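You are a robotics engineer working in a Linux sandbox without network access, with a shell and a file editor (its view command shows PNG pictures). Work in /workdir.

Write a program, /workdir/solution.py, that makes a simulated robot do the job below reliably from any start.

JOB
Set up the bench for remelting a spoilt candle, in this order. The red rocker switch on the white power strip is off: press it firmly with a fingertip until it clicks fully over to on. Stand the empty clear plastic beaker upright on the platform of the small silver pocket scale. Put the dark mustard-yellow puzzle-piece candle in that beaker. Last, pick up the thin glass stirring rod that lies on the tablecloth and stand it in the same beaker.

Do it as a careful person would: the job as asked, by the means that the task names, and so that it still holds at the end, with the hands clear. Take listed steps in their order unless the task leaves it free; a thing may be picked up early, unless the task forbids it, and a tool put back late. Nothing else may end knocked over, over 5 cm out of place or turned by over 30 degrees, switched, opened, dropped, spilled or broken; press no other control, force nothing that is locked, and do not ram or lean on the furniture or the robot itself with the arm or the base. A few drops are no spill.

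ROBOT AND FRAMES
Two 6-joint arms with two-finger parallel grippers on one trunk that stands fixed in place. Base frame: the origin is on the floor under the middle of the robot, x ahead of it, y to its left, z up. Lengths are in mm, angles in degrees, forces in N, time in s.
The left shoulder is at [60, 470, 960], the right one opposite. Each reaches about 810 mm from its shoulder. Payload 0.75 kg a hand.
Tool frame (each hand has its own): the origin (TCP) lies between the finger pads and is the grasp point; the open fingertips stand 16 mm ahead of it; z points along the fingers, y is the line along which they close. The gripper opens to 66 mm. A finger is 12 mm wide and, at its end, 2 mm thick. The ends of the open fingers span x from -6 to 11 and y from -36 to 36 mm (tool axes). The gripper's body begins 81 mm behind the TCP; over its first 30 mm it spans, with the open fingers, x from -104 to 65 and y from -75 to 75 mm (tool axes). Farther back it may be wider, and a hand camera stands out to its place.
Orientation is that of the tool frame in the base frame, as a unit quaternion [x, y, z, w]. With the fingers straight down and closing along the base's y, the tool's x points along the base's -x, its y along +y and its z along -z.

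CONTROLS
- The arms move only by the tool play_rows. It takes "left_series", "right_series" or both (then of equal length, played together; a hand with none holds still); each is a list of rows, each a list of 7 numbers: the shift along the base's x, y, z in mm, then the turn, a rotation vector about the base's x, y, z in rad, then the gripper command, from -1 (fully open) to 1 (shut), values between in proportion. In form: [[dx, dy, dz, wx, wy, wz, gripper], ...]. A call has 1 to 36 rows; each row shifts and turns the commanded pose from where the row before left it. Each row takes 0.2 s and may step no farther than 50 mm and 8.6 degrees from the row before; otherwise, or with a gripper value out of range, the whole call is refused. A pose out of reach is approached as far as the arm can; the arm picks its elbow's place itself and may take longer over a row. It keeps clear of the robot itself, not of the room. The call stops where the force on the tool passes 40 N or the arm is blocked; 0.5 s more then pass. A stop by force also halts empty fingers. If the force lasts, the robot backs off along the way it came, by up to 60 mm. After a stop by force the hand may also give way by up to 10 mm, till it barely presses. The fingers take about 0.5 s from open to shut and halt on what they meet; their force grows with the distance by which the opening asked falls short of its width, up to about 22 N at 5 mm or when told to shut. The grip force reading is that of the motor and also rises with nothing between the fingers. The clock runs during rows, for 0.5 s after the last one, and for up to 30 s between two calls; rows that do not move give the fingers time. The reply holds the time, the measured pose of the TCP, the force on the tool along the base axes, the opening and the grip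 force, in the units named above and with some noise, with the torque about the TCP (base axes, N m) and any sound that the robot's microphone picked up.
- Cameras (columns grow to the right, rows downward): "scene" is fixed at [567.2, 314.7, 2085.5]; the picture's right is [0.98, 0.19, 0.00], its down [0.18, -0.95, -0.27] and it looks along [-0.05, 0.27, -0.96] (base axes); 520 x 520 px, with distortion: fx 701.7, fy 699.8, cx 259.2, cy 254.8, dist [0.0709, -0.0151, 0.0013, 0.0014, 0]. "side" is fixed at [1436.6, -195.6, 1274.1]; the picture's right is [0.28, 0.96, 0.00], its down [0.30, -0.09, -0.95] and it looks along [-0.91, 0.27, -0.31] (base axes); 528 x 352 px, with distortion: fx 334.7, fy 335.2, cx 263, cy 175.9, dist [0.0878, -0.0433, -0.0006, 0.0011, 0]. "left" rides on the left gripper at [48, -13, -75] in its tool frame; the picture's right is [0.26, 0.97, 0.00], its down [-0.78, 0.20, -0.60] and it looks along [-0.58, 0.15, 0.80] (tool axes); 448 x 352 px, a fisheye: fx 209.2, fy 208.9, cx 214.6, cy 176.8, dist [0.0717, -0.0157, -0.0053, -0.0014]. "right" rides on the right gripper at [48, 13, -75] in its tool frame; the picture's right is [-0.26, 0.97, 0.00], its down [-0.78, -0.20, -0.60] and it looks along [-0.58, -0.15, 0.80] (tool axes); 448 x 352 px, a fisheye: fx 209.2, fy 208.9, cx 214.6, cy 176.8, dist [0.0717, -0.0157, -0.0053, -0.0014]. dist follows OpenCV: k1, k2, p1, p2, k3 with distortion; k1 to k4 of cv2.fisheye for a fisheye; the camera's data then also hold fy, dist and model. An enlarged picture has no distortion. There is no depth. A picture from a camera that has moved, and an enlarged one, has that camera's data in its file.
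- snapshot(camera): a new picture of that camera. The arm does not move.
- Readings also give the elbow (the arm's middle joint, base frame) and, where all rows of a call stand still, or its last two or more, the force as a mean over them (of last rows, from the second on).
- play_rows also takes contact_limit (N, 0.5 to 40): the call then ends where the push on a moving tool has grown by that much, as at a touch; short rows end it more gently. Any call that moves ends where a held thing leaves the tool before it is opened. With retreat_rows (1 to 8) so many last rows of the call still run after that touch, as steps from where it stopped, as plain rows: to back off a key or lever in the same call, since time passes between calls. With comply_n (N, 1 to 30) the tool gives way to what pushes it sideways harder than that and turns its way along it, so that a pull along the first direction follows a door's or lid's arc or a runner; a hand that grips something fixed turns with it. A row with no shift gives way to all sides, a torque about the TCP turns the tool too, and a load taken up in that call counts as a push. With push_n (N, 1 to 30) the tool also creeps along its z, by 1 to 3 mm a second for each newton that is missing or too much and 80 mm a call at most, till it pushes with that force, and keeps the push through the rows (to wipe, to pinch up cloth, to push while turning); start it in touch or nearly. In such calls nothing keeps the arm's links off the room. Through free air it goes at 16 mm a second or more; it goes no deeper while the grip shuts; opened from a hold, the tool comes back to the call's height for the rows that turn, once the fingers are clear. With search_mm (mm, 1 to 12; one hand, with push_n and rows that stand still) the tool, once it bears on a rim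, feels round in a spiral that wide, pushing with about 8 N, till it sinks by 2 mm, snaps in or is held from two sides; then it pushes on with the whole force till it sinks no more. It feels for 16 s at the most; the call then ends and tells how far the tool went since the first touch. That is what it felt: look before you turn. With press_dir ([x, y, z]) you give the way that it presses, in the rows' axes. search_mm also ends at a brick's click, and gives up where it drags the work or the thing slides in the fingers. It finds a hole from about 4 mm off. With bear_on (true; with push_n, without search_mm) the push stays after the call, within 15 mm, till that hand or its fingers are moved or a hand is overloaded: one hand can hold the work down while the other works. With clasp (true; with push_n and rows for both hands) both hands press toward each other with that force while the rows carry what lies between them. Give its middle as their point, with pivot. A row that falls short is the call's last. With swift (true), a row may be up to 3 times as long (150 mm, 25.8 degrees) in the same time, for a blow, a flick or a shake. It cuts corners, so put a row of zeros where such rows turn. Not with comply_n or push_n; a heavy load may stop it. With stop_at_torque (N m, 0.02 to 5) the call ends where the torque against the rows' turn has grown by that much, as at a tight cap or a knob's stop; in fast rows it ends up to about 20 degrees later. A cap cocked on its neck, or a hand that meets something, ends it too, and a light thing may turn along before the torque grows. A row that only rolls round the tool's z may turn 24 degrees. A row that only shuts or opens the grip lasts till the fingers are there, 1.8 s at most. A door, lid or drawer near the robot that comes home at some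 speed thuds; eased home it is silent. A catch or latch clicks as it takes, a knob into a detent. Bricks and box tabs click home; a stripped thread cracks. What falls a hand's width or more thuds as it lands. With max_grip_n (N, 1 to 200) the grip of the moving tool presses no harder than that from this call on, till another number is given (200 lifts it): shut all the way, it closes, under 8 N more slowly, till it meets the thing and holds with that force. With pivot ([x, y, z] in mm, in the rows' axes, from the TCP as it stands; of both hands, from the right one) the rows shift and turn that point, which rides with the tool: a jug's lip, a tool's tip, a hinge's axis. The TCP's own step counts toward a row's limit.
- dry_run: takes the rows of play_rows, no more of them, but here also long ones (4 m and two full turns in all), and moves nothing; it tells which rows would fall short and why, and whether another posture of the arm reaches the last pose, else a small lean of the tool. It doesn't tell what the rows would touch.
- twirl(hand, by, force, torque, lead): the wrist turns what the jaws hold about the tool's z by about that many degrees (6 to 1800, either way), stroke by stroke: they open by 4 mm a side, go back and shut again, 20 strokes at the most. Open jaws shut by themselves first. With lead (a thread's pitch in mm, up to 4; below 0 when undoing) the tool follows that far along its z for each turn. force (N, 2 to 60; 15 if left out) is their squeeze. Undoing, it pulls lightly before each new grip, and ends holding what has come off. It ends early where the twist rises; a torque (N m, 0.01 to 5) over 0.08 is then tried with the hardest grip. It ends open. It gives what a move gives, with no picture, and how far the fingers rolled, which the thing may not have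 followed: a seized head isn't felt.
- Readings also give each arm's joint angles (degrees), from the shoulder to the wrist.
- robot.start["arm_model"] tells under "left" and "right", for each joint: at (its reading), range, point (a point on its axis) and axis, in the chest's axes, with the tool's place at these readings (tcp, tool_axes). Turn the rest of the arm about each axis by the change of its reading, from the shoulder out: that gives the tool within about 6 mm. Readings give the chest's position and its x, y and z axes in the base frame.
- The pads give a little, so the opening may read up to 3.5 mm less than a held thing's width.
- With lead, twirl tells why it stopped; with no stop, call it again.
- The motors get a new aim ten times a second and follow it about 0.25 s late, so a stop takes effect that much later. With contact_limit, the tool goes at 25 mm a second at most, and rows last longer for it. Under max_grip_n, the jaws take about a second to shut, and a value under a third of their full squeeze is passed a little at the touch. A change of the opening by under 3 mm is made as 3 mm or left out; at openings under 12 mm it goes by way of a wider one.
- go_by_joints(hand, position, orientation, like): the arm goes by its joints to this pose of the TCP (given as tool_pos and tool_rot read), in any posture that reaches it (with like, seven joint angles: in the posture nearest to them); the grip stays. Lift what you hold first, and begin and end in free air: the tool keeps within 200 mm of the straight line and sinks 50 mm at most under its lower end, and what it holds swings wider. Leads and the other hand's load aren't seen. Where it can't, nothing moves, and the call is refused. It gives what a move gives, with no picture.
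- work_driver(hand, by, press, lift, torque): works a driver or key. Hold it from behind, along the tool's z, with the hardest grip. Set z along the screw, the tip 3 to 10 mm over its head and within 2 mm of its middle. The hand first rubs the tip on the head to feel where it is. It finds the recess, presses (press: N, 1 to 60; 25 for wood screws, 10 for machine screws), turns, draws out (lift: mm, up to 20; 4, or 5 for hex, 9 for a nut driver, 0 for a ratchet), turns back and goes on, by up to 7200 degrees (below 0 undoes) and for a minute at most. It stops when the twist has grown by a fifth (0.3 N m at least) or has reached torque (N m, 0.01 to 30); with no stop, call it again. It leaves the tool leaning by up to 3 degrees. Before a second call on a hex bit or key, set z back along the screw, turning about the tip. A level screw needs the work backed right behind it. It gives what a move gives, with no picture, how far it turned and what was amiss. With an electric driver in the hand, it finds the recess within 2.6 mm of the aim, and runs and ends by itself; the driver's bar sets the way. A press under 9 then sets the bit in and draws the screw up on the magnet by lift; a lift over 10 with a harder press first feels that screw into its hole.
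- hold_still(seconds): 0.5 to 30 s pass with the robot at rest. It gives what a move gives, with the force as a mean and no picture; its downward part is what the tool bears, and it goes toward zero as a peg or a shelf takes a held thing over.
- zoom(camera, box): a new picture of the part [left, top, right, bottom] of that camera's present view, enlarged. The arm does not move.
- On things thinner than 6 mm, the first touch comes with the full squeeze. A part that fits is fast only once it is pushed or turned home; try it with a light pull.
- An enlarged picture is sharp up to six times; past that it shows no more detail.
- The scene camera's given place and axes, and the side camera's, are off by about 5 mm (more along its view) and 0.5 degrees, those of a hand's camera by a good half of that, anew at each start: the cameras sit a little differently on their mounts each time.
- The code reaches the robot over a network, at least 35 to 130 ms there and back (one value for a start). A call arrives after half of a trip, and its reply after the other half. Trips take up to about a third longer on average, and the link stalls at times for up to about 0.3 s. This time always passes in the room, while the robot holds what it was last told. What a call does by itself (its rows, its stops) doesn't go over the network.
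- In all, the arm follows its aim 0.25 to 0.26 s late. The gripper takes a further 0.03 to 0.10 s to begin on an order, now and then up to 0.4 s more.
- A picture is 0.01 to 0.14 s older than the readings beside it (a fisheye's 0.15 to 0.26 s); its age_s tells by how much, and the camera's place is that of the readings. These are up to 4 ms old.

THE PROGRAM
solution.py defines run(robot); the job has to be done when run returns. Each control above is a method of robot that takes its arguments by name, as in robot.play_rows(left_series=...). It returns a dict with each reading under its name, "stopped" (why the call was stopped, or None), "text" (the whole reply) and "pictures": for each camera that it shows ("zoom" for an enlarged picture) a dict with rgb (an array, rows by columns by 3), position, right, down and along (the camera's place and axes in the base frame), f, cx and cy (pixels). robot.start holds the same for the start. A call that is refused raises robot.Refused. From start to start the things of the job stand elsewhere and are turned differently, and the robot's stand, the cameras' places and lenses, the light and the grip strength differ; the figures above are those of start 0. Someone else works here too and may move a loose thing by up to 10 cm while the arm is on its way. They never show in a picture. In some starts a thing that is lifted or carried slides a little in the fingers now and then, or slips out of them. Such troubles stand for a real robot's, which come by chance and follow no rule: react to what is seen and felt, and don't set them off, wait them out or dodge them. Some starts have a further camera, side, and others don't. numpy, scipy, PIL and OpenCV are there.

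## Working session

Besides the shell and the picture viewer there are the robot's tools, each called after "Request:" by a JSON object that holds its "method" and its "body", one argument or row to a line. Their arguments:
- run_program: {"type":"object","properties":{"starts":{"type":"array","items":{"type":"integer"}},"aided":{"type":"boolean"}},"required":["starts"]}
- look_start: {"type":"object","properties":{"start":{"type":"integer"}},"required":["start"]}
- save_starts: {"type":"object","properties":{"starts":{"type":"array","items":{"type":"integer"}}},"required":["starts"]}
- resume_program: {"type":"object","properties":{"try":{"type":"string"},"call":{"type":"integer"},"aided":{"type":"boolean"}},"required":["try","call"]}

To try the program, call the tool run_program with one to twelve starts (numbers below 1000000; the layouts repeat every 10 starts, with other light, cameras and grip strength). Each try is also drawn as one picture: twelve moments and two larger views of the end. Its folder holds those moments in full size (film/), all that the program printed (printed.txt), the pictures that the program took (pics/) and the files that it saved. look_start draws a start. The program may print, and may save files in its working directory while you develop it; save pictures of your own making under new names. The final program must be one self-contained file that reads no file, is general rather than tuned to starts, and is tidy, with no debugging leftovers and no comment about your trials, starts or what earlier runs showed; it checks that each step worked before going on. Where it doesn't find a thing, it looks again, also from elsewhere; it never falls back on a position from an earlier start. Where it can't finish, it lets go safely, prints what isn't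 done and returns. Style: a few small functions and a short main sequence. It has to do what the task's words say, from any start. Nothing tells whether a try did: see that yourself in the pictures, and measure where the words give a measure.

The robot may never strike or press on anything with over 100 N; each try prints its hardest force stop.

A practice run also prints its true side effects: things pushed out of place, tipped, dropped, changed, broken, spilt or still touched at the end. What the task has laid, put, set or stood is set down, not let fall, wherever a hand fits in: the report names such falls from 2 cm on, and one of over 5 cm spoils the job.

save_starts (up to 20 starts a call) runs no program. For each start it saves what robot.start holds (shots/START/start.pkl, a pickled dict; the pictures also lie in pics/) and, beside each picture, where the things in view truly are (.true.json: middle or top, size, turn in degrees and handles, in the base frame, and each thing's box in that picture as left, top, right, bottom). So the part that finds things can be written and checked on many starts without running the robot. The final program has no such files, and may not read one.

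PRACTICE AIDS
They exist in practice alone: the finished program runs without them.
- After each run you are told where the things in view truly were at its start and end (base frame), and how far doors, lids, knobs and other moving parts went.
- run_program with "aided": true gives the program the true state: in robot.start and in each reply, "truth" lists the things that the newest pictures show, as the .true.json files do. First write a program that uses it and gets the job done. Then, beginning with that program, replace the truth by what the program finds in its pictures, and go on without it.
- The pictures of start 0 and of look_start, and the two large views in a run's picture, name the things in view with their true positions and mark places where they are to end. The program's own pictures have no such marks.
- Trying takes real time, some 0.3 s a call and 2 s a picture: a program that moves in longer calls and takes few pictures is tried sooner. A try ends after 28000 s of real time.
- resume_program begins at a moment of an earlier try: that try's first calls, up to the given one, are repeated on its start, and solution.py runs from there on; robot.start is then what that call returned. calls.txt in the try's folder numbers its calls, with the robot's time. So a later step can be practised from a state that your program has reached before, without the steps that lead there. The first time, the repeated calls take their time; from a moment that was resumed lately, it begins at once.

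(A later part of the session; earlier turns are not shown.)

View /workdir/pics/a.png

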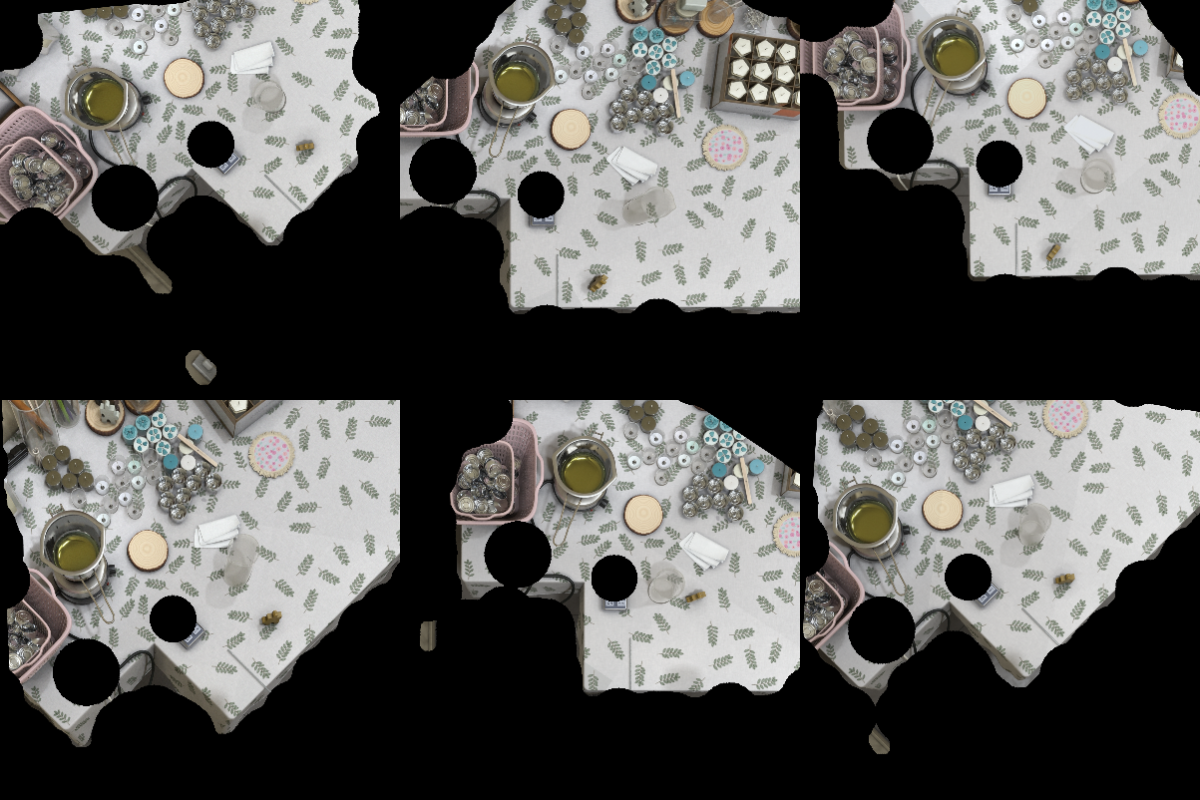

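```bash
cd /workdir && wc -l src/* && cat src/a_head.py src/b_pics.py
```

```text
   72 src/a_head.py
  167 src/b_pics.py
  187 src/c_find.py
  249 src/d_arm.py
  442 src/e_job.py
 1117 total
"""Sets up the candle bench: switch on, beaker on the scale, candle and stirring rod in the beaker.

The overhead camera gives a map of the patterned tablecloth. A hand camera finds its true pose by
matching the pattern with that map, and finds each thing again from close by before it is touched.
Lengths are in mm and angles in degrees, in the base frame as the overhead camera sees it.
"""
from collections import namedtuple
from functools import cache
from itertools import product

import cv2
import numpy as np
from scipy import ndimage
from scipy.optimize import least_squares
from scipy.signal import fftconvolve
from scipy.spatial.transform import Rotation

TABLE = 760.0
ROCKER_TOP = TABLE + 33
PLATFORM = TABLE + 17
BEAKER_HEIGHT, RIM_RADIUS, WALL_RADIUS, BASE_RADIUS = 91.0, 36.3, 33.5, 32.0
CANDLE_HEIGHT, CANDLE_THICKNESS = 44.0, 13.0
ROD_LENGTH, ROD_RADIUS = 160.0, 2.5
STAND_FRONT, STAND_TOP = 185.0, 885.0
SHOULDER = np.array([60.0, 470.0, 960.0])
UP = np.array([0.0, 0.0, 1.0])

Thing = namedtuple("Thing", "at yaw score fallen", defaults=[False])


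class Trouble(Exception):
    """A step can't be done."""


# ---------------------------------------------------------------- geometry

def turn(axis, degrees):
    return Rotation.from_euler(axis, degrees, degrees=True).as_matrix()


def matrix(rotvec):
    return Rotation.from_rotvec(rotvec).as_matrix()


def rotvec(rot):
    return Rotation.from_matrix(rot).as_rotvec()


def unit(v):
    return v / np.linalg.norm(v, axis=-1, keepdims=True)


def heading(yaw):
    return turn("z", yaw)[:, 0]


def bearing(v):
    return np.degrees(np.arctan2(v[1], v[0]))


def wrap(angle):
    return (angle + 180) % 360 - 180


def level(point, z):
    return np.array([point[0], point[1], z], float)


def apart(a, b):
    return np.hypot(a[0] - b[0], a[1] - b[1])


# ---------------------------------------------------------------- pictures

def axes(pic):
    return np.column_stack([pic["right"], pic["down"], pic["along"]])


def placed(pic, position, rot):
    return dict(pic, position=position, right=rot[:, 0], down=rot[:, 1], along=rot[:, 2])


def project(pic, points):
    c = (np.asarray(points, float) - pic["position"]) @ axes(pic)
    if pic.get("model") == "fisheye":
        r = np.hypot(c[..., 0], c[..., 1]) + 1e-9
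        t = np.minimum(np.arctan2(r, c[..., 2]), 1.5)
        gain = t * np.polyval([*pic["dist"][::-1], 1], t * t) / r
    else:
        gain = 1 / np.maximum(c[..., 2], 1e-3)
    return np.stack([pic["cx"] + pic["f"] * gain * c[..., 0],
                     pic["cy"] + pic.get("fy", pic["f"]) * gain * c[..., 1]], -1)


def balanced(pic):
    """The picture with colours scaled so that the cloth is white, about (1, 1, 1)."""
    rgb = pic["rgb"].astype(np.float32)
    light = rgb.min(2)
    low, high = np.percentile(light, [82, 94])
    return dict(pic, rgb=rgb / np.maximum(rgb[(light >= low) & (light <= high)].mean(0), 1e-3))


def grid(centre, half, z, step=1.0, yaw=0.0):
    a = np.arange(-int(half / step), int(half / step) + 1) * step
    return np.float32(level(centre, z) + a[:, None, None] * heading(yaw)) + np.float32(a[:, None] * heading(yaw + 90))


def sample(pic, points):
    """The colours that the picture has at these places."""
    pixels = np.vstack([np.float32(project(pic, points[i:i + 200])) for i in range(0, len(points), 200)])
    return cv2.remap(pic["rgb"], pixels, None, cv2.INTER_LINEAR)


def blur(image, sigma):
    return cv2.GaussianBlur(image.astype(np.float32), (0, 0), sigma)


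def disc(size):
    return cv2.getStructuringElement(cv2.MORPH_ELLIPSE, (size, size))


def peak(score):
    return np.unravel_index(score.argmax(), score.shape)


def overhead(robot):
    """The scene camera's view as one sharp picture, pieced together from enlarged parts."""
    whole = robot.snapshot(camera="scene")["pictures"]["scene"]
    height, width = whole["rgb"].shape[:2]
    guide = cv2.resize(whole["rgb"], (3 * width, 3 * height)).astype(np.float32)
    view = {key: whole[key] for key in ("position", "right", "down", "along")}
    view.update({key: 3 * whole[key] for key in ("f", "cx", "cy")}, rgb=np.zeros_like(guide))
    for i, j in product((0, 0.32, 0.64), repeat=2):
        box = [int(i * width), int(j * height), int((i + 0.36) * width), int((j + 0.36) * height)]
        part = robot.zoom(camera="scene", box=box)["pictures"]["zoom"]
        k = view["f"] / part["f"]
        shift = np.array([[k, 0, view["cx"] - k * part["cx"]], [0, k, view["cy"] - k * part["cy"]]])
        rgb = cv2.warpAffine(np.float32(part["rgb"]), shift, guide.shape[1::-1], borderValue=(-999,) * 3)
        inside = cv2.erode(np.uint8(rgb.min(2) >= 0), disc(7)) > 0
        view["rgb"][inside] = rgb[inside] * guide[inside].mean(0) / rgb[inside].mean(0)
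    return balanced(view)


# ---------------------------------------------------------------- locating a camera over the cloth

def ink(rgb):
    """How much darker than the cloth around it each place is; zero on dark things."""
    grey = blur(rgb.mean(2), 0.8)
    cloth = cv2.blur(cv2.morphologyEx(grey, cv2.MORPH_CLOSE, np.ones((19, 19), np.uint8)), (9, 9)) + 0.01
    dark = cv2.dilate(((grey < 0.22) | (cloth < 0.42)).astype(np.uint8), disc(7)) > 0
    return np.where(dark, 0, np.clip(0.94 - grey / cloth, 0, 0.4)).astype(np.float32)


class Cloth:
    """A map of the tablecloth's pattern."""

    def __init__(self, view):
        along = view["along"]
        self.centre = view["position"] + along * (TABLE - view["position"][2]) / along[2]
        self.points = grid(self.centre, 650, TABLE)
        rgb = sample(view, self.points)
        self.ink = ink(rgb)
        red, green, blue = np.moveaxis(blur(rgb, 1.5), 2, 0)
        leafy = blur(self.ink * (2 * green - red - blue > 0.015 * (red + green + blue)), 7)
        leafy[:30], leafy[-30:], leafy[:, :30], leafy[:, -30:] = 0, 0, 0, 0
        self.spots = np.argwhere((leafy == ndimage.maximum_filter(leafy, 15)) & (leafy > 0.06))
        self.leaves = self.points[tuple(self.spots.T)]
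        wide = ndimage.distance_transform_edt(leafy[::2, ::2] < 0.06) < 45
        self.area = self.points[::2, ::2][ndimage.distance_transform_edt(wide) > 37]

    def pattern_near(self, point):
        """How many of the pattern's leaves lie round the point."""
        return (apart(self.leaves.T, point) < 130).sum()

    def leave_out(self, point, radius):
        self.area = self.area[apart(self.area.T, point) > radius]

    def cut_out(self, pic):
        """The picture, black beyond the outline of the pattern."""
        mask = np.zeros(pic["rgb"].shape[:2], np.uint8)
        x, y = np.clip(project(pic, self.area), 0, np.array(mask.shape[::-1]) - 1).astype(int).T
        mask[y, x] = 1
        return dict(pic, rgb=pic["rgb"] * cv2.dilate(mask, disc(7))[..., None])

    def free_spots(self, view, room):
        """Places that have nothing but cloth round them in the view from above."""
        rgb = blur(sample(view, self.points), 1)
        red, green, blue = np.moveaxis(rgb, 2, 0)
        leaves = cv2.dilate(np.uint8(green - np.maximum(red, blue) > 0.025), disc(25)) > 0
        other = ~leaves & ((ink(rgb) > 0.02) | (green < 0.7) | (abs(red - blue) > 0.13)) | (green < 0.2)
        space = ndimage.distance_transform_edt(np.pad(cv2.blur(np.float32(other), (9, 9))[1:-1, 1:-1] < 0.35, 1))
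        return self.points[::20, ::20][space[::20, ::20] > room]

    def matches(self, pic, slack, sigma):
        """Places on the map, and the directions (camera axes) in which the picture shows them."""
        size, half, eye = 22, 330, pic["position"]
        origin = np.round(eye + 100 * pic["along"] - self.points[0, 0])[:2].astype(int)
        points = grid(self.points[0, 0, :2] + origin, half, TABLE)
        seen, known = blur(ink(sample(pic, points)), sigma), blur(self.ink, sigma)
        places, found, n = [], [], size + slack
        for i, j in self.spots:
            a, b = np.array([i, j]) - origin + half
            if min(a, b, 2 * half - a, 2 * half - b) < n or apart(points[a, b], eye) > 3 * (eye[2] - TABLE):
                continue
            fit = cv2.matchTemplate(seen[a - n:a + n + 1, b - n:b + n + 1],
                                    known[i - size:i + size + 1, j - size:j + size + 1], cv2.TM_CCOEFF_NORMED)
            u, v = peak(fit)
            if fit[u, v] > 0.65 and 0 < min(u, v) and max(u, v) < 2 * slack:
                fine = [(l - r) / (2 * (l - 2 * m + r) - 1e-9) for l, m, r in (fit[u - 1:u + 2, v], fit[u, v - 1:v + 2])]
                places.append(points[a, b])
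                found.append(points[a, b] + [u - slack + fine[0], v - slack + fine[1], 0])
        return np.reshape(places, (-1, 3)), unit(np.reshape(found, (-1, 3)) - eye) @ axes(pic)

    def locate(self, pic):
        """The picture with its camera's true pose, or None if too little of the pattern matches."""
        eye, rot, x = pic["position"], axes(pic), np.zeros(6)

        def misses(x):
            return unit((places - eye - x[:3]) @ (matrix(x[3:]) @ rot)) - ways

        for slack, sigma, scales in ((50, 2.5, (0.02, 0.008)), (12, 1.2, (0.008, 0.003)), (5, 0.6, (0.003,))):
            places, ways = self.matches(placed(pic, eye + x[:3], matrix(x[3:]) @ rot), slack, sigma)
            if len(places) < 4:
                return None
            if slack == 50:
                want, got = unit(places - eye), ways @ rot.T
                guesses = [np.r_[0, 0, 0, Rotation.align_vectors(want[[i, j]], got[[i, j]])[0].as_rotvec()]
                           for i in range(len(places)) for j in range(i)]
                x = min(guesses, key=lambda x: np.minimum(np.linalg.norm(misses(x), axis=1), 0.05).sum()
                        + 0.1 * np.linalg.norm(x))
            for scale in scales:
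                x = least_squares(lambda x: np.r_[misses(x).ravel() / scale, x[:3] / 30, x[3:] / 0.3], x,
                                  loss="cauchy", x_scale=[100] * 3 + [1] * 3).x
        good = (np.linalg.norm(misses(x), axis=1) < 0.005).sum()
        if good < max(5, len(places) / 2) or np.linalg.norm(x[:3]) > 45:
            return None
        return dict(placed(pic, eye + x[:3], matrix(x[3:]) @ rot), good=good)
```

```bash
cd /workdir && cat src/c_find.py
```

```text
# ---------------------------------------------------------------- finding the things

def blobs(mask, least, most):
    count, labels, stats, _ = cv2.connectedComponentsWithStats(mask.astype(np.uint8))
    return [labels == k for k in range(1, count) if least < stats[k, 4] < most]


def best_of(things, least):
    return max((t for t in things if t.score > least), key=lambda t: t.score, default=None)


def outside(points, near, reach):
    """Which of the points lie beyond the area searched, or beyond the reach of both arms."""
    x, y = points[..., 0], points[..., 1]
    return (np.hypot(x - near[0], y - near[1]) > reach) | (np.hypot(x - SHOULDER[0], abs(y) - SHOULDER[1]) > 800)


def likeness(image, pattern, noise):
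    """The correlation with the pattern at each place; faint contrast counts for little."""
    even = np.full_like(pattern, 1 / pattern.size)
    mean, square = (cv2.matchTemplate(power, even, cv2.TM_CCORR) for power in (image, image ** 2))
    shared = cv2.matchTemplate(image, (pattern - pattern.mean()) * even / pattern.std(), cv2.TM_CCORR)
    return shared / np.sqrt(np.maximum(square - mean ** 2, 0) + noise ** 2)


def sweep(pic, near, reach, z, rate, yaws, step):
    """Where and at which yaw the view from above is rated highest. Things are under 180 mm long."""
    found = []
    for yaw in yaws:
        points = grid(near, reach + 90, z, step, yaw)
        score = rate(sample(pic, points), step) - 9 * outside(points, near, reach)
        found.append(Thing(points[peak(score)].copy(), yaw, score.max()))
    return max(found, key=lambda t: t.score)


def find_switch(pic, near, reach):
    """The red rocker; its yaw points along the strip, toward the dark plug."""
    points = grid(near, reach + 20, ROCKER_TOP - 1)
    red, green, blue = np.moveaxis(sample(pic, points), 2, 0)
    found = []
    for blob in blobs((red > 2.2 * green) & (red > 2.2 * blue) & (red > 0.3), 200, 750):
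        (x, y), (a, b), yaw = cv2.minAreaRect(points[blob, :2])
        at, yaw = np.array([x, y, ROCKER_TOP]), yaw + 90 * (a > b)
        white = np.minimum(sample(pic, grid(at, 95, ROCKER_TOP, yaw=yaw)).mean(2) / 0.6, 1)
        plug = white[:, np.r_[70:78, 113:121]].mean(1) - white[:, 85:106].mean(1)
        shape = blob.sum() / (a * b + a + b) - abs(max(a, b) - 25) / 25 - abs(min(a, b) - 16) / 25
        found.append(Thing(at, yaw + 180 * (plug[:50].sum() > plug[-50:].sum()), shape * white[75:116, 73:118].mean()))
    return best_of(found, 0.25)


def rate_scale(rgb, step):
    """Likeness to the scale's blue panel with its display and two keys, for a platform at each place."""
    u, v = np.meshgrid(np.arange(34, 75, step), np.arange(-24, 24.1, step), indexing="ij")
    display = (u > 36.5) & (u < 49.5) & (abs(v) < 18)
    keys = (u > 58.5) & (u < 72) & (abs(v) > 4) & (abs(v) < 23.5)
    rgb = blur(rgb, 1 / step)
    grey, green = rgb.mean(2), (rgb[..., 1] - rgb[..., 2]) / (rgb.mean(2) + 0.2)
    fit = (likeness(grey, blur(0.8 * display + keys, 1 / step), 0.02)
           + likeness(green, blur(display + 0.25 * keys, 1 / step), 0.015)) / 2
    score, i, j = np.zeros_like(grey), int(34 / step), int(24 / step)
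    score[:len(fit) - i, j:j + fit.shape[1]] = fit[i:]
    return score


def find_scale(pic, near, reach):
    """The middle of the scale's platform; its yaw points toward the keys."""
    rough = sweep(pic, near, reach, PLATFORM, rate_scale, range(0, 360, 10), 2)
    return best_of([sweep(pic, rough.at, 12, PLATFORM, rate_scale, rough.yaw + np.arange(-7, 8), 1)], 0.6)


def ring(pic, points, radius):
    """How well the edges in the picture line up all round a level circle about each of the points."""
    grey = blur(sample(pic, points).mean(2), 0.6)
    slope = cv2.Sobel(grey, -1, 0, 1) + 1j * cv2.Sobel(grey, -1, 1, 0)
    edges = slope ** 2 / (abs(slope) ** 2 + 0.07 ** 2) * (cv2.erode(grey, disc(5)) > 0.2)
    span = np.arange(-40, 41)
    offset = span[:, None] + 1j * span
    weight = np.exp(-0.5 * (abs(offset) - radius) ** 2)
    kernels = [np.complex64(np.exp(-1j * k * np.angle(offset)) * weight / weight.sum()) for k in (2, 6, -2)]
    along, *lobes = (fftconvolve(edges, kernel, "same") for kernel in kernels)
    return np.maximum(along.real - abs(lobes[0] + lobes[1].conj()) / 2, 0)


def find_beaker(pic, near, reach):
    """The middle of the upright beaker's base, at the height of near, by the circles of rim and base."""
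    points = grid(near, reach + 45, near[2])
    score = np.sqrt(ring(pic, points + UP * BEAKER_HEIGHT, RIM_RADIUS) * ring(pic, points + UP, BASE_RADIUS))
    if reach > 100:
        red, _, blue = np.moveaxis(cv2.blur(sample(pic, points + 45 * UP), (41, 41)), 2, 0)
        score *= 0.7 * (blue > 0.86 * red) * (red > 0.4)
    score -= 9 * outside(points, near, reach)
    return best_of([Thing(points[peak(score)].copy(), 0, score.max())], 0.25)


def mustard(rgb):
    """How much each colour is the candle's, from 0 to 1."""
    red, green, blue = np.moveaxis(rgb + 1e-3, -1, 0)
    return np.clip(np.minimum.reduce([(0.87 - blue / red) / 0.2, (0.99 - green / red) / 0.06,
                                      (green / red - 0.62) / 0.08, (red - 0.1) / 0.08]), 0, 1)


@cache
def candle_shape(fallen):
    """Points of the candle, from the middle of its foot or, when it has fallen, of the face it lies on."""
    u, v, w = np.meshgrid(np.arange(-17.5, 27, 0.7), np.linspace(-6.3, 6.3, 9), np.arange(-17.5, 27, 0.7))
    knobs, sockets = (np.minimum(np.hypot(u - at, w), np.hypot(u, w - at)) < 5.5 for at in (21, -14))
    inside = ((np.maximum(u, w) < 17.5) | knobs) & ~sockets
    return np.stack([u, w, v + 6.3] if fallen else [u, v, w + 17.5], -1)[inside]


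def fit_candle(pic, at, yaws, fallen):
    """Where and at which yaw the candle's outline, and the white wick on a standing one, fit the picture best."""
    eye, points, found = pic["position"], grid(at, 64, TABLE + 20), []
    colour = mustard(sample(pic, points))
    tops = sample(pic, grid(at, 16, TABLE + CANDLE_HEIGHT + 2, 0.5))[..., 2]
    wick = cv2.morphologyEx(blur(tops, 1), cv2.MORPH_TOPHAT, disc(11)) * (blur(tops, 8) < 0.6)
    wick = np.minimum(blur(cv2.dilate(wick, disc(7)), 2)[::2, ::2], 0.25) * (not fallen)
    for yaw in yaws:
        rays = at + candle_shape(fallen) @ turn("z", yaw).T - eye
        cells = np.round(eye + rays * (TABLE + 20 - eye[2]) / rays[:, 2:] - points[16, 16])[:, :2].astype(int)
        outline = np.zeros((97, 97), np.float32)
        outline[tuple(np.clip(cells, 0, 96).T)] = 1
        outline = cv2.morphologyEx(outline, cv2.MORPH_CLOSE, disc(3))
        border = cv2.dilate(outline, disc(11)) - outline
        score = cv2.matchTemplate(colour, outline / outline.sum() - border / border.sum(), cv2.TM_CCORR) + 0.4 * wick
        found.append(Thing(at + [*np.subtract(peak(score), 16), 0], yaw, score.max(), fallen))
    return max(found, key=lambda t: t.score)


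def find_candle(pic, near, reach):
    """The candle. Its yaw points toward the side knob; a fallen one has its other knob 90 degrees on."""
    points, found = grid(near, reach + 30, TABLE + 20), []
    patches = blobs(cv2.morphologyEx(np.uint8(mustard(sample(pic, points)) > 0.9), cv2.MORPH_OPEN, disc(3)), 150, 3000)
    for blob, fallen in product(patches, (False, True)):
        rough = fit_candle(pic, level(points[blob].mean(0), TABLE), range(0, 360, 10), fallen)
        found.append(fit_candle(pic, rough.at, rough.yaw + np.arange(-8, 9, 2), fallen))
    return best_of(found, 0.68)


def rate_line(rgb, step):
    """Likeness to a thin grey line on the cloth, along the first axis, with its middle at each place."""
    grey = blur(rgb.mean(2), 1 / step)
    cloth = np.minimum(np.roll(grey, 6 // step, 1), np.roll(grey, -6 // step, 1))
    plain = (grey > 0.2) & (np.ptp(rgb, axis=2) < 0.22 * grey)
    darker = np.clip((1 - grey / (cloth + 0.01)) / 0.07 * plain - 1, -1, 1)
    return cv2.blur(np.float32(darker * np.clip(cloth / 0.35 - 1, 0, 1)), (1, int(ROD_LENGTH / step)))


def find_line(pic, near, reach):
    """Roughly where the rod lies. The wider the search, the clearer it has to be."""
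    line = sweep(pic, near, reach, TABLE + ROD_RADIUS, rate_line, range(0, 180, 3), 2)
    return best_of([line], 0.6 if reach > 150 else 0.4)


def rate_rod(rgb, _):
    """Likeness to the rod by its two edges and its ends, which also holds in shade and glare."""
    red, green, blue = cv2.split(rgb)
    grey = blur((red + green + blue) / 3, 0.6)
    along, across = (cv2.blur(cv2.Sobel(grey, -1, *order) ** 2, (1, 3)) for order in ((0, 1), (1, 0)))
    edge = (across - along) / (across + along + 0.12 ** 2)
    edges = np.minimum(*((np.roll(edge, 2 * side, 1) + np.roll(edge, 3 * side, 1)) / 2 for side in (-1, 1)))
    sides = np.roll(grey, 6, 1), np.roll(grey, -6, 1)
    clear, shade = np.minimum(*sides) > 0.35, np.maximum(*sides) < 0.35
    edges = np.maximum(edges, 0) * (grey > 0.2) * (abs(green - blue) + abs(green - red) < 0.25 * grey)
    evidence = 0.7 * np.minimum(edges / 0.2 - 1, 1) * clear + 0.4 * edges * (clear | shade)
    pattern = np.pad(np.ones((int(ROD_LENGTH) + 1, 1), np.float32), ((10, 10), (0, 0)), constant_values=-0.5)
    return cv2.filter2D(np.float32(evidence), -1, pattern / ROD_LENGTH)


def find_rod(pic, near, reach):
    """The middle of the lying rod."""
    z = TABLE + ROD_RADIUS
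    rough = sweep(pic, near, reach, z, rate_rod, range(0, 180, 3), 1)
    return best_of([sweep(pic, rough.at, 15, z, rate_rod, rough.yaw + np.arange(-2, 2.1, 0.5), 1)], 0.5)


def standing_rod(change, base):
    """How clearly a picture of the changes shows a rod that stands in the beaker and leans on its rim."""
    changed = dict(change, rgb=np.minimum(blur(abs(change["rgb"] - 1).max(2), 1) / 0.08, 1))
    circle = np.array([heading(yaw) for yaw in range(0, 360, 3)])
    feet, rests = base + 3 * UP + 28 * circle[::2, None], base + BEAKER_HEIGHT * UP + 31 * circle
    way = unit(rests - feet).reshape(-1, 1, 3)
    line = np.repeat(feet, len(circle), 0) + np.arange(40, ROD_LENGTH - 8, 3)[:, None] * way
    aside = 6 * unit(np.cross(way, line - change["position"]))
    middle, left, right = (sample(changed, line + side * aside) for side in (0, -1, 1))
    return (middle - np.maximum(left, right)).mean(1).max()
```

```bash
cd /workdir && cat src/d_arm.py
```

```text
# ---------------------------------------------------------------- the arms

DOWN = np.diag([-1.0, 1.0, -1.0])
UPPER_ARM, FOREARM, HAND = 306.0, 300.0, 215.7
LEVER = 150.0
TRAVEL = TABLE + 185
OPEN = 66.0
TOUCH = 14.0  # friction alone holds the hand less far above its command

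Pose = namedtuple("Pose", "tip rot")


def pointing(yaw, tilt=0.0, lean=0.0):
    """Fingers down and closing across the heading yaw, then tilted toward it and leant sideways."""
    return turn("ZXY", [yaw, lean, -tilt]) @ DOWN


def raised(pose, height):
    return Pose(pose.tip + height * UP, pose.rot)


def shifted(pose, by, spin=0.0):
    """The pose turned about the upright through the origin, then shifted."""
    return Pose(turn("z", spin) @ pose.tip + by, turn("z", spin) @ pose.rot)


def hand_points(width):
    """Points on the outside of the fingers and the hand, in tool axes from the fingertips."""
    fingers = [(x * (5.3 + 0.33 * d), y * (width / 2 + 1.5 + 0.46 * min(d, 60)), -d)
               for d in (15, 30, 45, 60, 80) for x in (-1, 0, 1) for y in (-1, 1)]
    body = [(x, y, -100) for x in (-105, -50, 0, 65) for y in (-60, -30, 0, 30, 60)]
    return np.array(fingers + body)


def tip_corners(rgb, expected, inward):
    """The pixels of the two fingertips' near inner corners, from where they are expected."""
    grey = blur(rgb.mean(2), 0.7)
    dark = cv2.morphologyEx(np.uint8(grey < 0.33), cv2.MORPH_OPEN, disc(3))
    corners = []
    for spot, way in zip(expected, unit(inward)):
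        near = cv2.circle(np.zeros_like(dark), (int(spot[0]), int(spot[1])), 50, 1, -1)
        finger = max(blobs(dark * near, 0, np.inf), key=np.sum, default=near)
        pixels = np.argwhere(finger)[:, ::-1]
        corners.append(pixels[pixels @ way > (pixels @ way).max() - 0.7].mean(0) + way)
    return np.array(corners)


class Arm:
    """One arm. Its tip and rot are the fingertips' true pose, as far as its camera has told."""

    def __init__(self, robot, side):
        self.robot, self.side = robot, side
        self.shoulder = SHOULDER * [1, 1 if side == "left" else -1, 1]
        self.tip_offset, self.backdrop, self.measured = np.array([2.0, 0.0, 16.0]), 0, False
        self.fixes, self.joint_errors, self.rest = [], np.zeros(6), np.zeros(6)
        self.opening = OPEN
        self.read(robot.start)
        self.aim = self.reading

    def read(self, reply):
        self.reply = reply
        self.width, self.force = reply[f"{self.side}_grip_width"], np.array(reply[f"{self.side}_contact_force"])
        self.holding = self.opening == 0 and self.width > 1.5
        tool = Rotation.from_quat(reply[f"{self.side}_tool_rot"]).as_matrix()
        self.reading = Pose(np.array(reply[f"{self.side}_tool_pos"], float), tool)
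        tip = self.reading.tip + tool @ self.tip_offset
        self.slopes = self.jacobian(reply[f"{self.side}_joint angles"], tip)
        self.error = self.slopes @ self.joint_errors + self.rest
        self.tip, self.rot = tip + self.error[:3], matrix(self.error[3:] / LEVER) @ tool

    @property
    def lag(self):
        """How far the hand is above its command."""
        return self.reading.tip[2] - self.aim.tip[2]

    def jacobian(self, angles, point):
        """How the point shifts and the tool turns for three degrees of each joint."""
        model = self.robot.start["arm_model"][self.side]
        rot, shift, columns = np.eye(3), np.array(self.robot.start["chest position"]), []
        for axis, pivot, at, angle in zip(np.array(model["axis"]), np.array(model["point"]), model["at"], angles):
            if axis.any():
                columns.append(np.r_[np.cross(rot @ axis, point - rot @ pivot - shift), LEVER * rot @ axis])
                step = matrix(axis * np.radians(angle - at))
                rot, shift = rot @ step, shift + rot @ (pivot - step @ pivot)
        return np.transpose(columns) * np.radians(3)

    def strain(self, pose, obstacles=(), width=30.0):
        """How awkward a pose is: about 0 if easy, over 100 if out of reach or too near an obstacle."""
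        wrist = pose.tip - HAND * pose.rot[:, 2] - self.shoulder
        span = np.linalg.norm(wrist)
        bend = np.arccos(np.clip((span ** 2 - UPPER_ARM ** 2 - FOREARM ** 2) / (2 * UPPER_ARM * FOREARM), -1, 1))
        slope = np.arccos(wrist[2] / span) + np.arctan2(UPPER_ARM * np.sin(bend), FOREARM + UPPER_ARM * np.cos(bend))
        hand = turn("ZY", [bearing(wrist), np.degrees(slope) - 90]).T @ pose.rot
        flex = np.degrees(np.arccos(np.clip(hand[0, 2], -1, 1)))
        twist, roll = abs(bearing([-hand[2, 2], hand[1, 2]])), abs(bearing([-hand[0, 0], hand[0, 1]]))
        points = pose.tip + hand_points(width) @ pose.rot.T
        gaps = [np.maximum(points[:, 0] - STAND_FRONT, points[:, 2] - STAND_TOP).min(), points[30:, 2].min() - TABLE]
        gaps += [np.maximum(np.hypot(*(points - top).T[:2]) - radius, points[:, 2] - top[2]).min()
                 for top, radius in obstacles]
        excess = [(span - 535) / 50, (32 - flex) / 20, (flex - 108) / 14, (twist - 110) / 50, (roll - 140) / 28,
                  (25 - min(gaps)) / 22]
        return 100 * (np.maximum(excess, 0) ** 3).sum() + roll / 90

    def play(self, aims, rests=0):
        """Commands the TCP through the poses. Gives the reason if the arm was stopped."""
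        grip, rows = 1 - 2 * self.opening / OPEN, []
        for aim in aims:
            rows.append([*map(float, aim.tip - self.aim.tip), *map(float, rotvec(aim.rot @ self.aim.rot.T)), grip])
            self.aim = aim
        rows += [[0.0] * 6 + [grip]] * rests
        for first in range(0, len(rows), 36):
            self.read(self.robot.play_rows(**{f"{self.side}_series": rows[first:first + 36]}))
            if self.reply["stopped"]:
                self.aim = self.reading
                break
        return self.reply["stopped"]

    def angles(self, pose):
        """Yaw, tilt and lean of a pose, with the yaw on the side that the wrist can turn through."""
        yaw, lean, tilt = Rotation.from_matrix(pose.rot @ DOWN).as_euler("ZXY", degrees=True)
        outward = bearing(pose.tip - HAND * pose.rot[:, 2] - self.shoulder)
        return np.array([outward + wrap(yaw - outward), -tilt, lean])

    def go(self, *poses, step=35.0):
        """Takes the fingertips through the poses in straight lines, to within the arm's sag."""
        aims, last = [], Pose(self.aim.tip + self.aim.rot @ self.tip_offset, self.aim.rot)
        for pose in poses:
            goal = Pose(pose.tip - self.error[:3], matrix(-self.error[3:] / LEVER) @ pose.rot)
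            a, b = self.angles(last), self.angles(goal)
            count = int(max(np.linalg.norm(goal.tip - last.tip) / step, abs(b - a).sum() * 5 / step)) + 1
            for k in np.arange(1, count + 1) / count:
                rot, tip = pointing(*(a + k * (b - a))), last.tip + k * (goal.tip - last.tip)
                x, y, z = tip - HAND * rot[:, 2] - self.shoulder
                beyond = max(np.hypot(x, y) - np.sqrt(max(588 ** 2 - z ** 2, 0)), 0)
                aims.append(Pose(tip - beyond * heading(bearing([x, y])) - rot @ self.tip_offset, rot))
            last = goal
        self.play(aims, rests=1)
        self.check()

    def check(self):
        if self.reply["stopped"]:
            raise Trouble(f"the {self.side} arm was stopped ({self.reply['stopped']})")
        if np.linalg.norm(self.aim.tip - self.reading.tip) > 65:
            raise Trouble(f"the {self.side} arm fell short")

    def travel(self, pose, height=TRAVEL):
        """Up to that height at least, across and down to the pose; more slowly with a load."""
        self.go(Pose(level(self.tip, max(height, self.tip[2])), self.rot),
                Pose(level(pose.tip, max(height, pose.tip[2])), pose.rot), pose, step=22 if self.holding else 35)

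    def nudge(self, shift, spin=np.zeros(3)):
        """Shifts and turns the command from where it is, so that the arm's sag stays as it is."""
        count = int(max(np.linalg.norm(shift) / 12, np.linalg.norm(spin) / 0.06)) + 1
        aims = [Pose(self.aim.tip + k * np.asarray(shift), matrix(k * spin) @ self.aim.rot)
                for k in np.arange(1, count + 1) / count]
        return self.play(aims, rests=1)

    def lower(self, pose):
        """Down to the pose in short steps, or till the hand is held up. Gives the height that is left."""
        before = np.inf
        while (miss := pose.tip - self.tip)[2] < -2 and not (self.lag > TOUCH and before - self.tip[2] < 1):
            before = self.tip[2]
            self.nudge(level(miss / 2, max(miss[2], np.clip(self.lag - TOUCH - 1, -7, -2))))
            self.check()
        return -miss[2]

    def settle(self, pose, within=1.0, below=2.0, above=1.5, tries=5):
        """Works the fingertips to the pose against sag and friction. Gives what is still missing."""
        if self.lag < -5 and self.tip[2] > pose.tip[2] + above:
            self.go(raised(pose, 8), step=20)
        for _ in range(tries):
            miss, spin = pose.tip - self.tip, rotvec(pose.rot @ self.rot.T)
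            level_enough = -above < miss[2] < below
            if self.lag > TOUCH or (level_enough and np.hypot(*miss[:2]) < within and np.linalg.norm(spin) < 0.04):
                break
            spin *= np.linalg.norm(spin) > 0.025
            self.nudge(miss * [1, 1, not level_enough] - np.cross(spin, self.rot @ self.tip_offset), spin)
            self.check()
        return pose.tip - self.tip

    def rise(self, height):
        """Lifts by the shoulder alone: while its friction holds, the fingers don't wander."""
        goal = self.tip[2] + height
        for slack in (15, 3, 3):
            if self.tip[2] > goal - 3:
                return
            arm = self.aim.tip - self.shoulder
            spin = heading(bearing(arm) - 90) * (goal - self.tip[2] + slack) / np.hypot(*arm[:2])
            count = int((goal - self.tip[2] + slack) / 12) + 1
            swings = [matrix(spin * k / count) for k in range(1, count + 1)]
            self.play([Pose(self.shoulder + swing @ arm, swing @ self.aim.rot) for swing in swings], rests=1)
            self.check()

    def grip(self, opening):
        self.opening = opening
        self.play([], rests=3)

    def park(self):
        """Out of the way of the other arm and of the overhead camera."""
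        home = np.array([240.0, 0.96 * self.shoulder[1], 1095.0])
        if np.linalg.norm(self.tip - home) > 35:
            self.travel(Pose(home, DOWN), TRAVEL + (80 if self.holding else 20))

    def corrected(self, pic):
        spin = matrix(self.error[3:] / LEVER)
        return placed(balanced(pic), self.tip + spin @ (pic["position"] - self.tip + self.error[:3]), spin @ axes(pic))

    def look(self, cloth):
        """A picture of the hand's camera, which also tells anew where the hand truly is."""
        raw = self.robot.snapshot(camera=self.side)["pictures"][self.side]
        seen = cloth.locate(self.corrected(raw))
        self.located = seen is not None
        if self.located:
            spin, tip = axes(seen) @ axes(raw).T, self.tip - self.error[:3]
            error = np.r_[seen["position"] + spin @ (tip - raw["position"]) - tip, LEVER * rotvec(spin)]
            self.fixes.append(np.c_[self.slopes, 10 * np.eye(6)[:, :3], error] * ([[0.3]] * 3 + [[1]] * 3))
            table = np.vstack(self.fixes + [np.eye(9, 10)])
            self.joint_errors = np.linalg.lstsq(table[:, :9], table[:, 9], rcond=None)[0][:6]
            self.rest = error - self.slopes @ self.joint_errors
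            self.read(self.reply)
        return self.corrected(raw)

    def closer(self, pic, point, half):
        """An enlargement of the picture just taken, round the point."""
        height, width = pic["rgb"].shape[:2]
        size = int(np.clip(pic["f"] * half / np.linalg.norm(point - pic["position"]), 35, 130))
        x, y = np.clip(project(pic, point), size, [width - size, height - size]).astype(int).tolist()
        return self.corrected(self.robot.zoom(camera=self.side, box=[x - size, y - size, x + size, y + size])["pictures"]["zoom"])

    def measure_fingers(self):
        """Finds the open fingertips in the hand's camera: they stay dark while the background changes."""
        pic = balanced(self.robot.zoom(camera=self.side, box=[120, 50, 330, 260])["pictures"]["zoom"])
        self.backdrop = np.maximum(self.backdrop, pic["rgb"])
        corners = np.array([[5.25, side * (self.width / 2 + 0.75), 0] for side in (-1, 1)])

        def pixels(points):
            return project(pic, self.reading.tip + points @ self.reading.rot.T)

        expected = pixels(corners + self.tip_offset)
        behind = pixels(corners * [1, 1.12, 1] + self.tip_offset - [6, 0, 6])
        seen = tip_corners(self.backdrop, expected, expected - behind)
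        fit = least_squares(lambda offset: (pixels(corners + offset) - seen).ravel(), self.tip_offset)
        log("fingers", self.side, fit.x, abs(fit.fun).max())
        change = np.linalg.norm(fit.x - self.tip_offset)
        if abs(fit.fun).max() < 4 and change < 11:
            self.tip_offset, self.measured = fit.x, change < 1.5
            self.read(self.reply)
```

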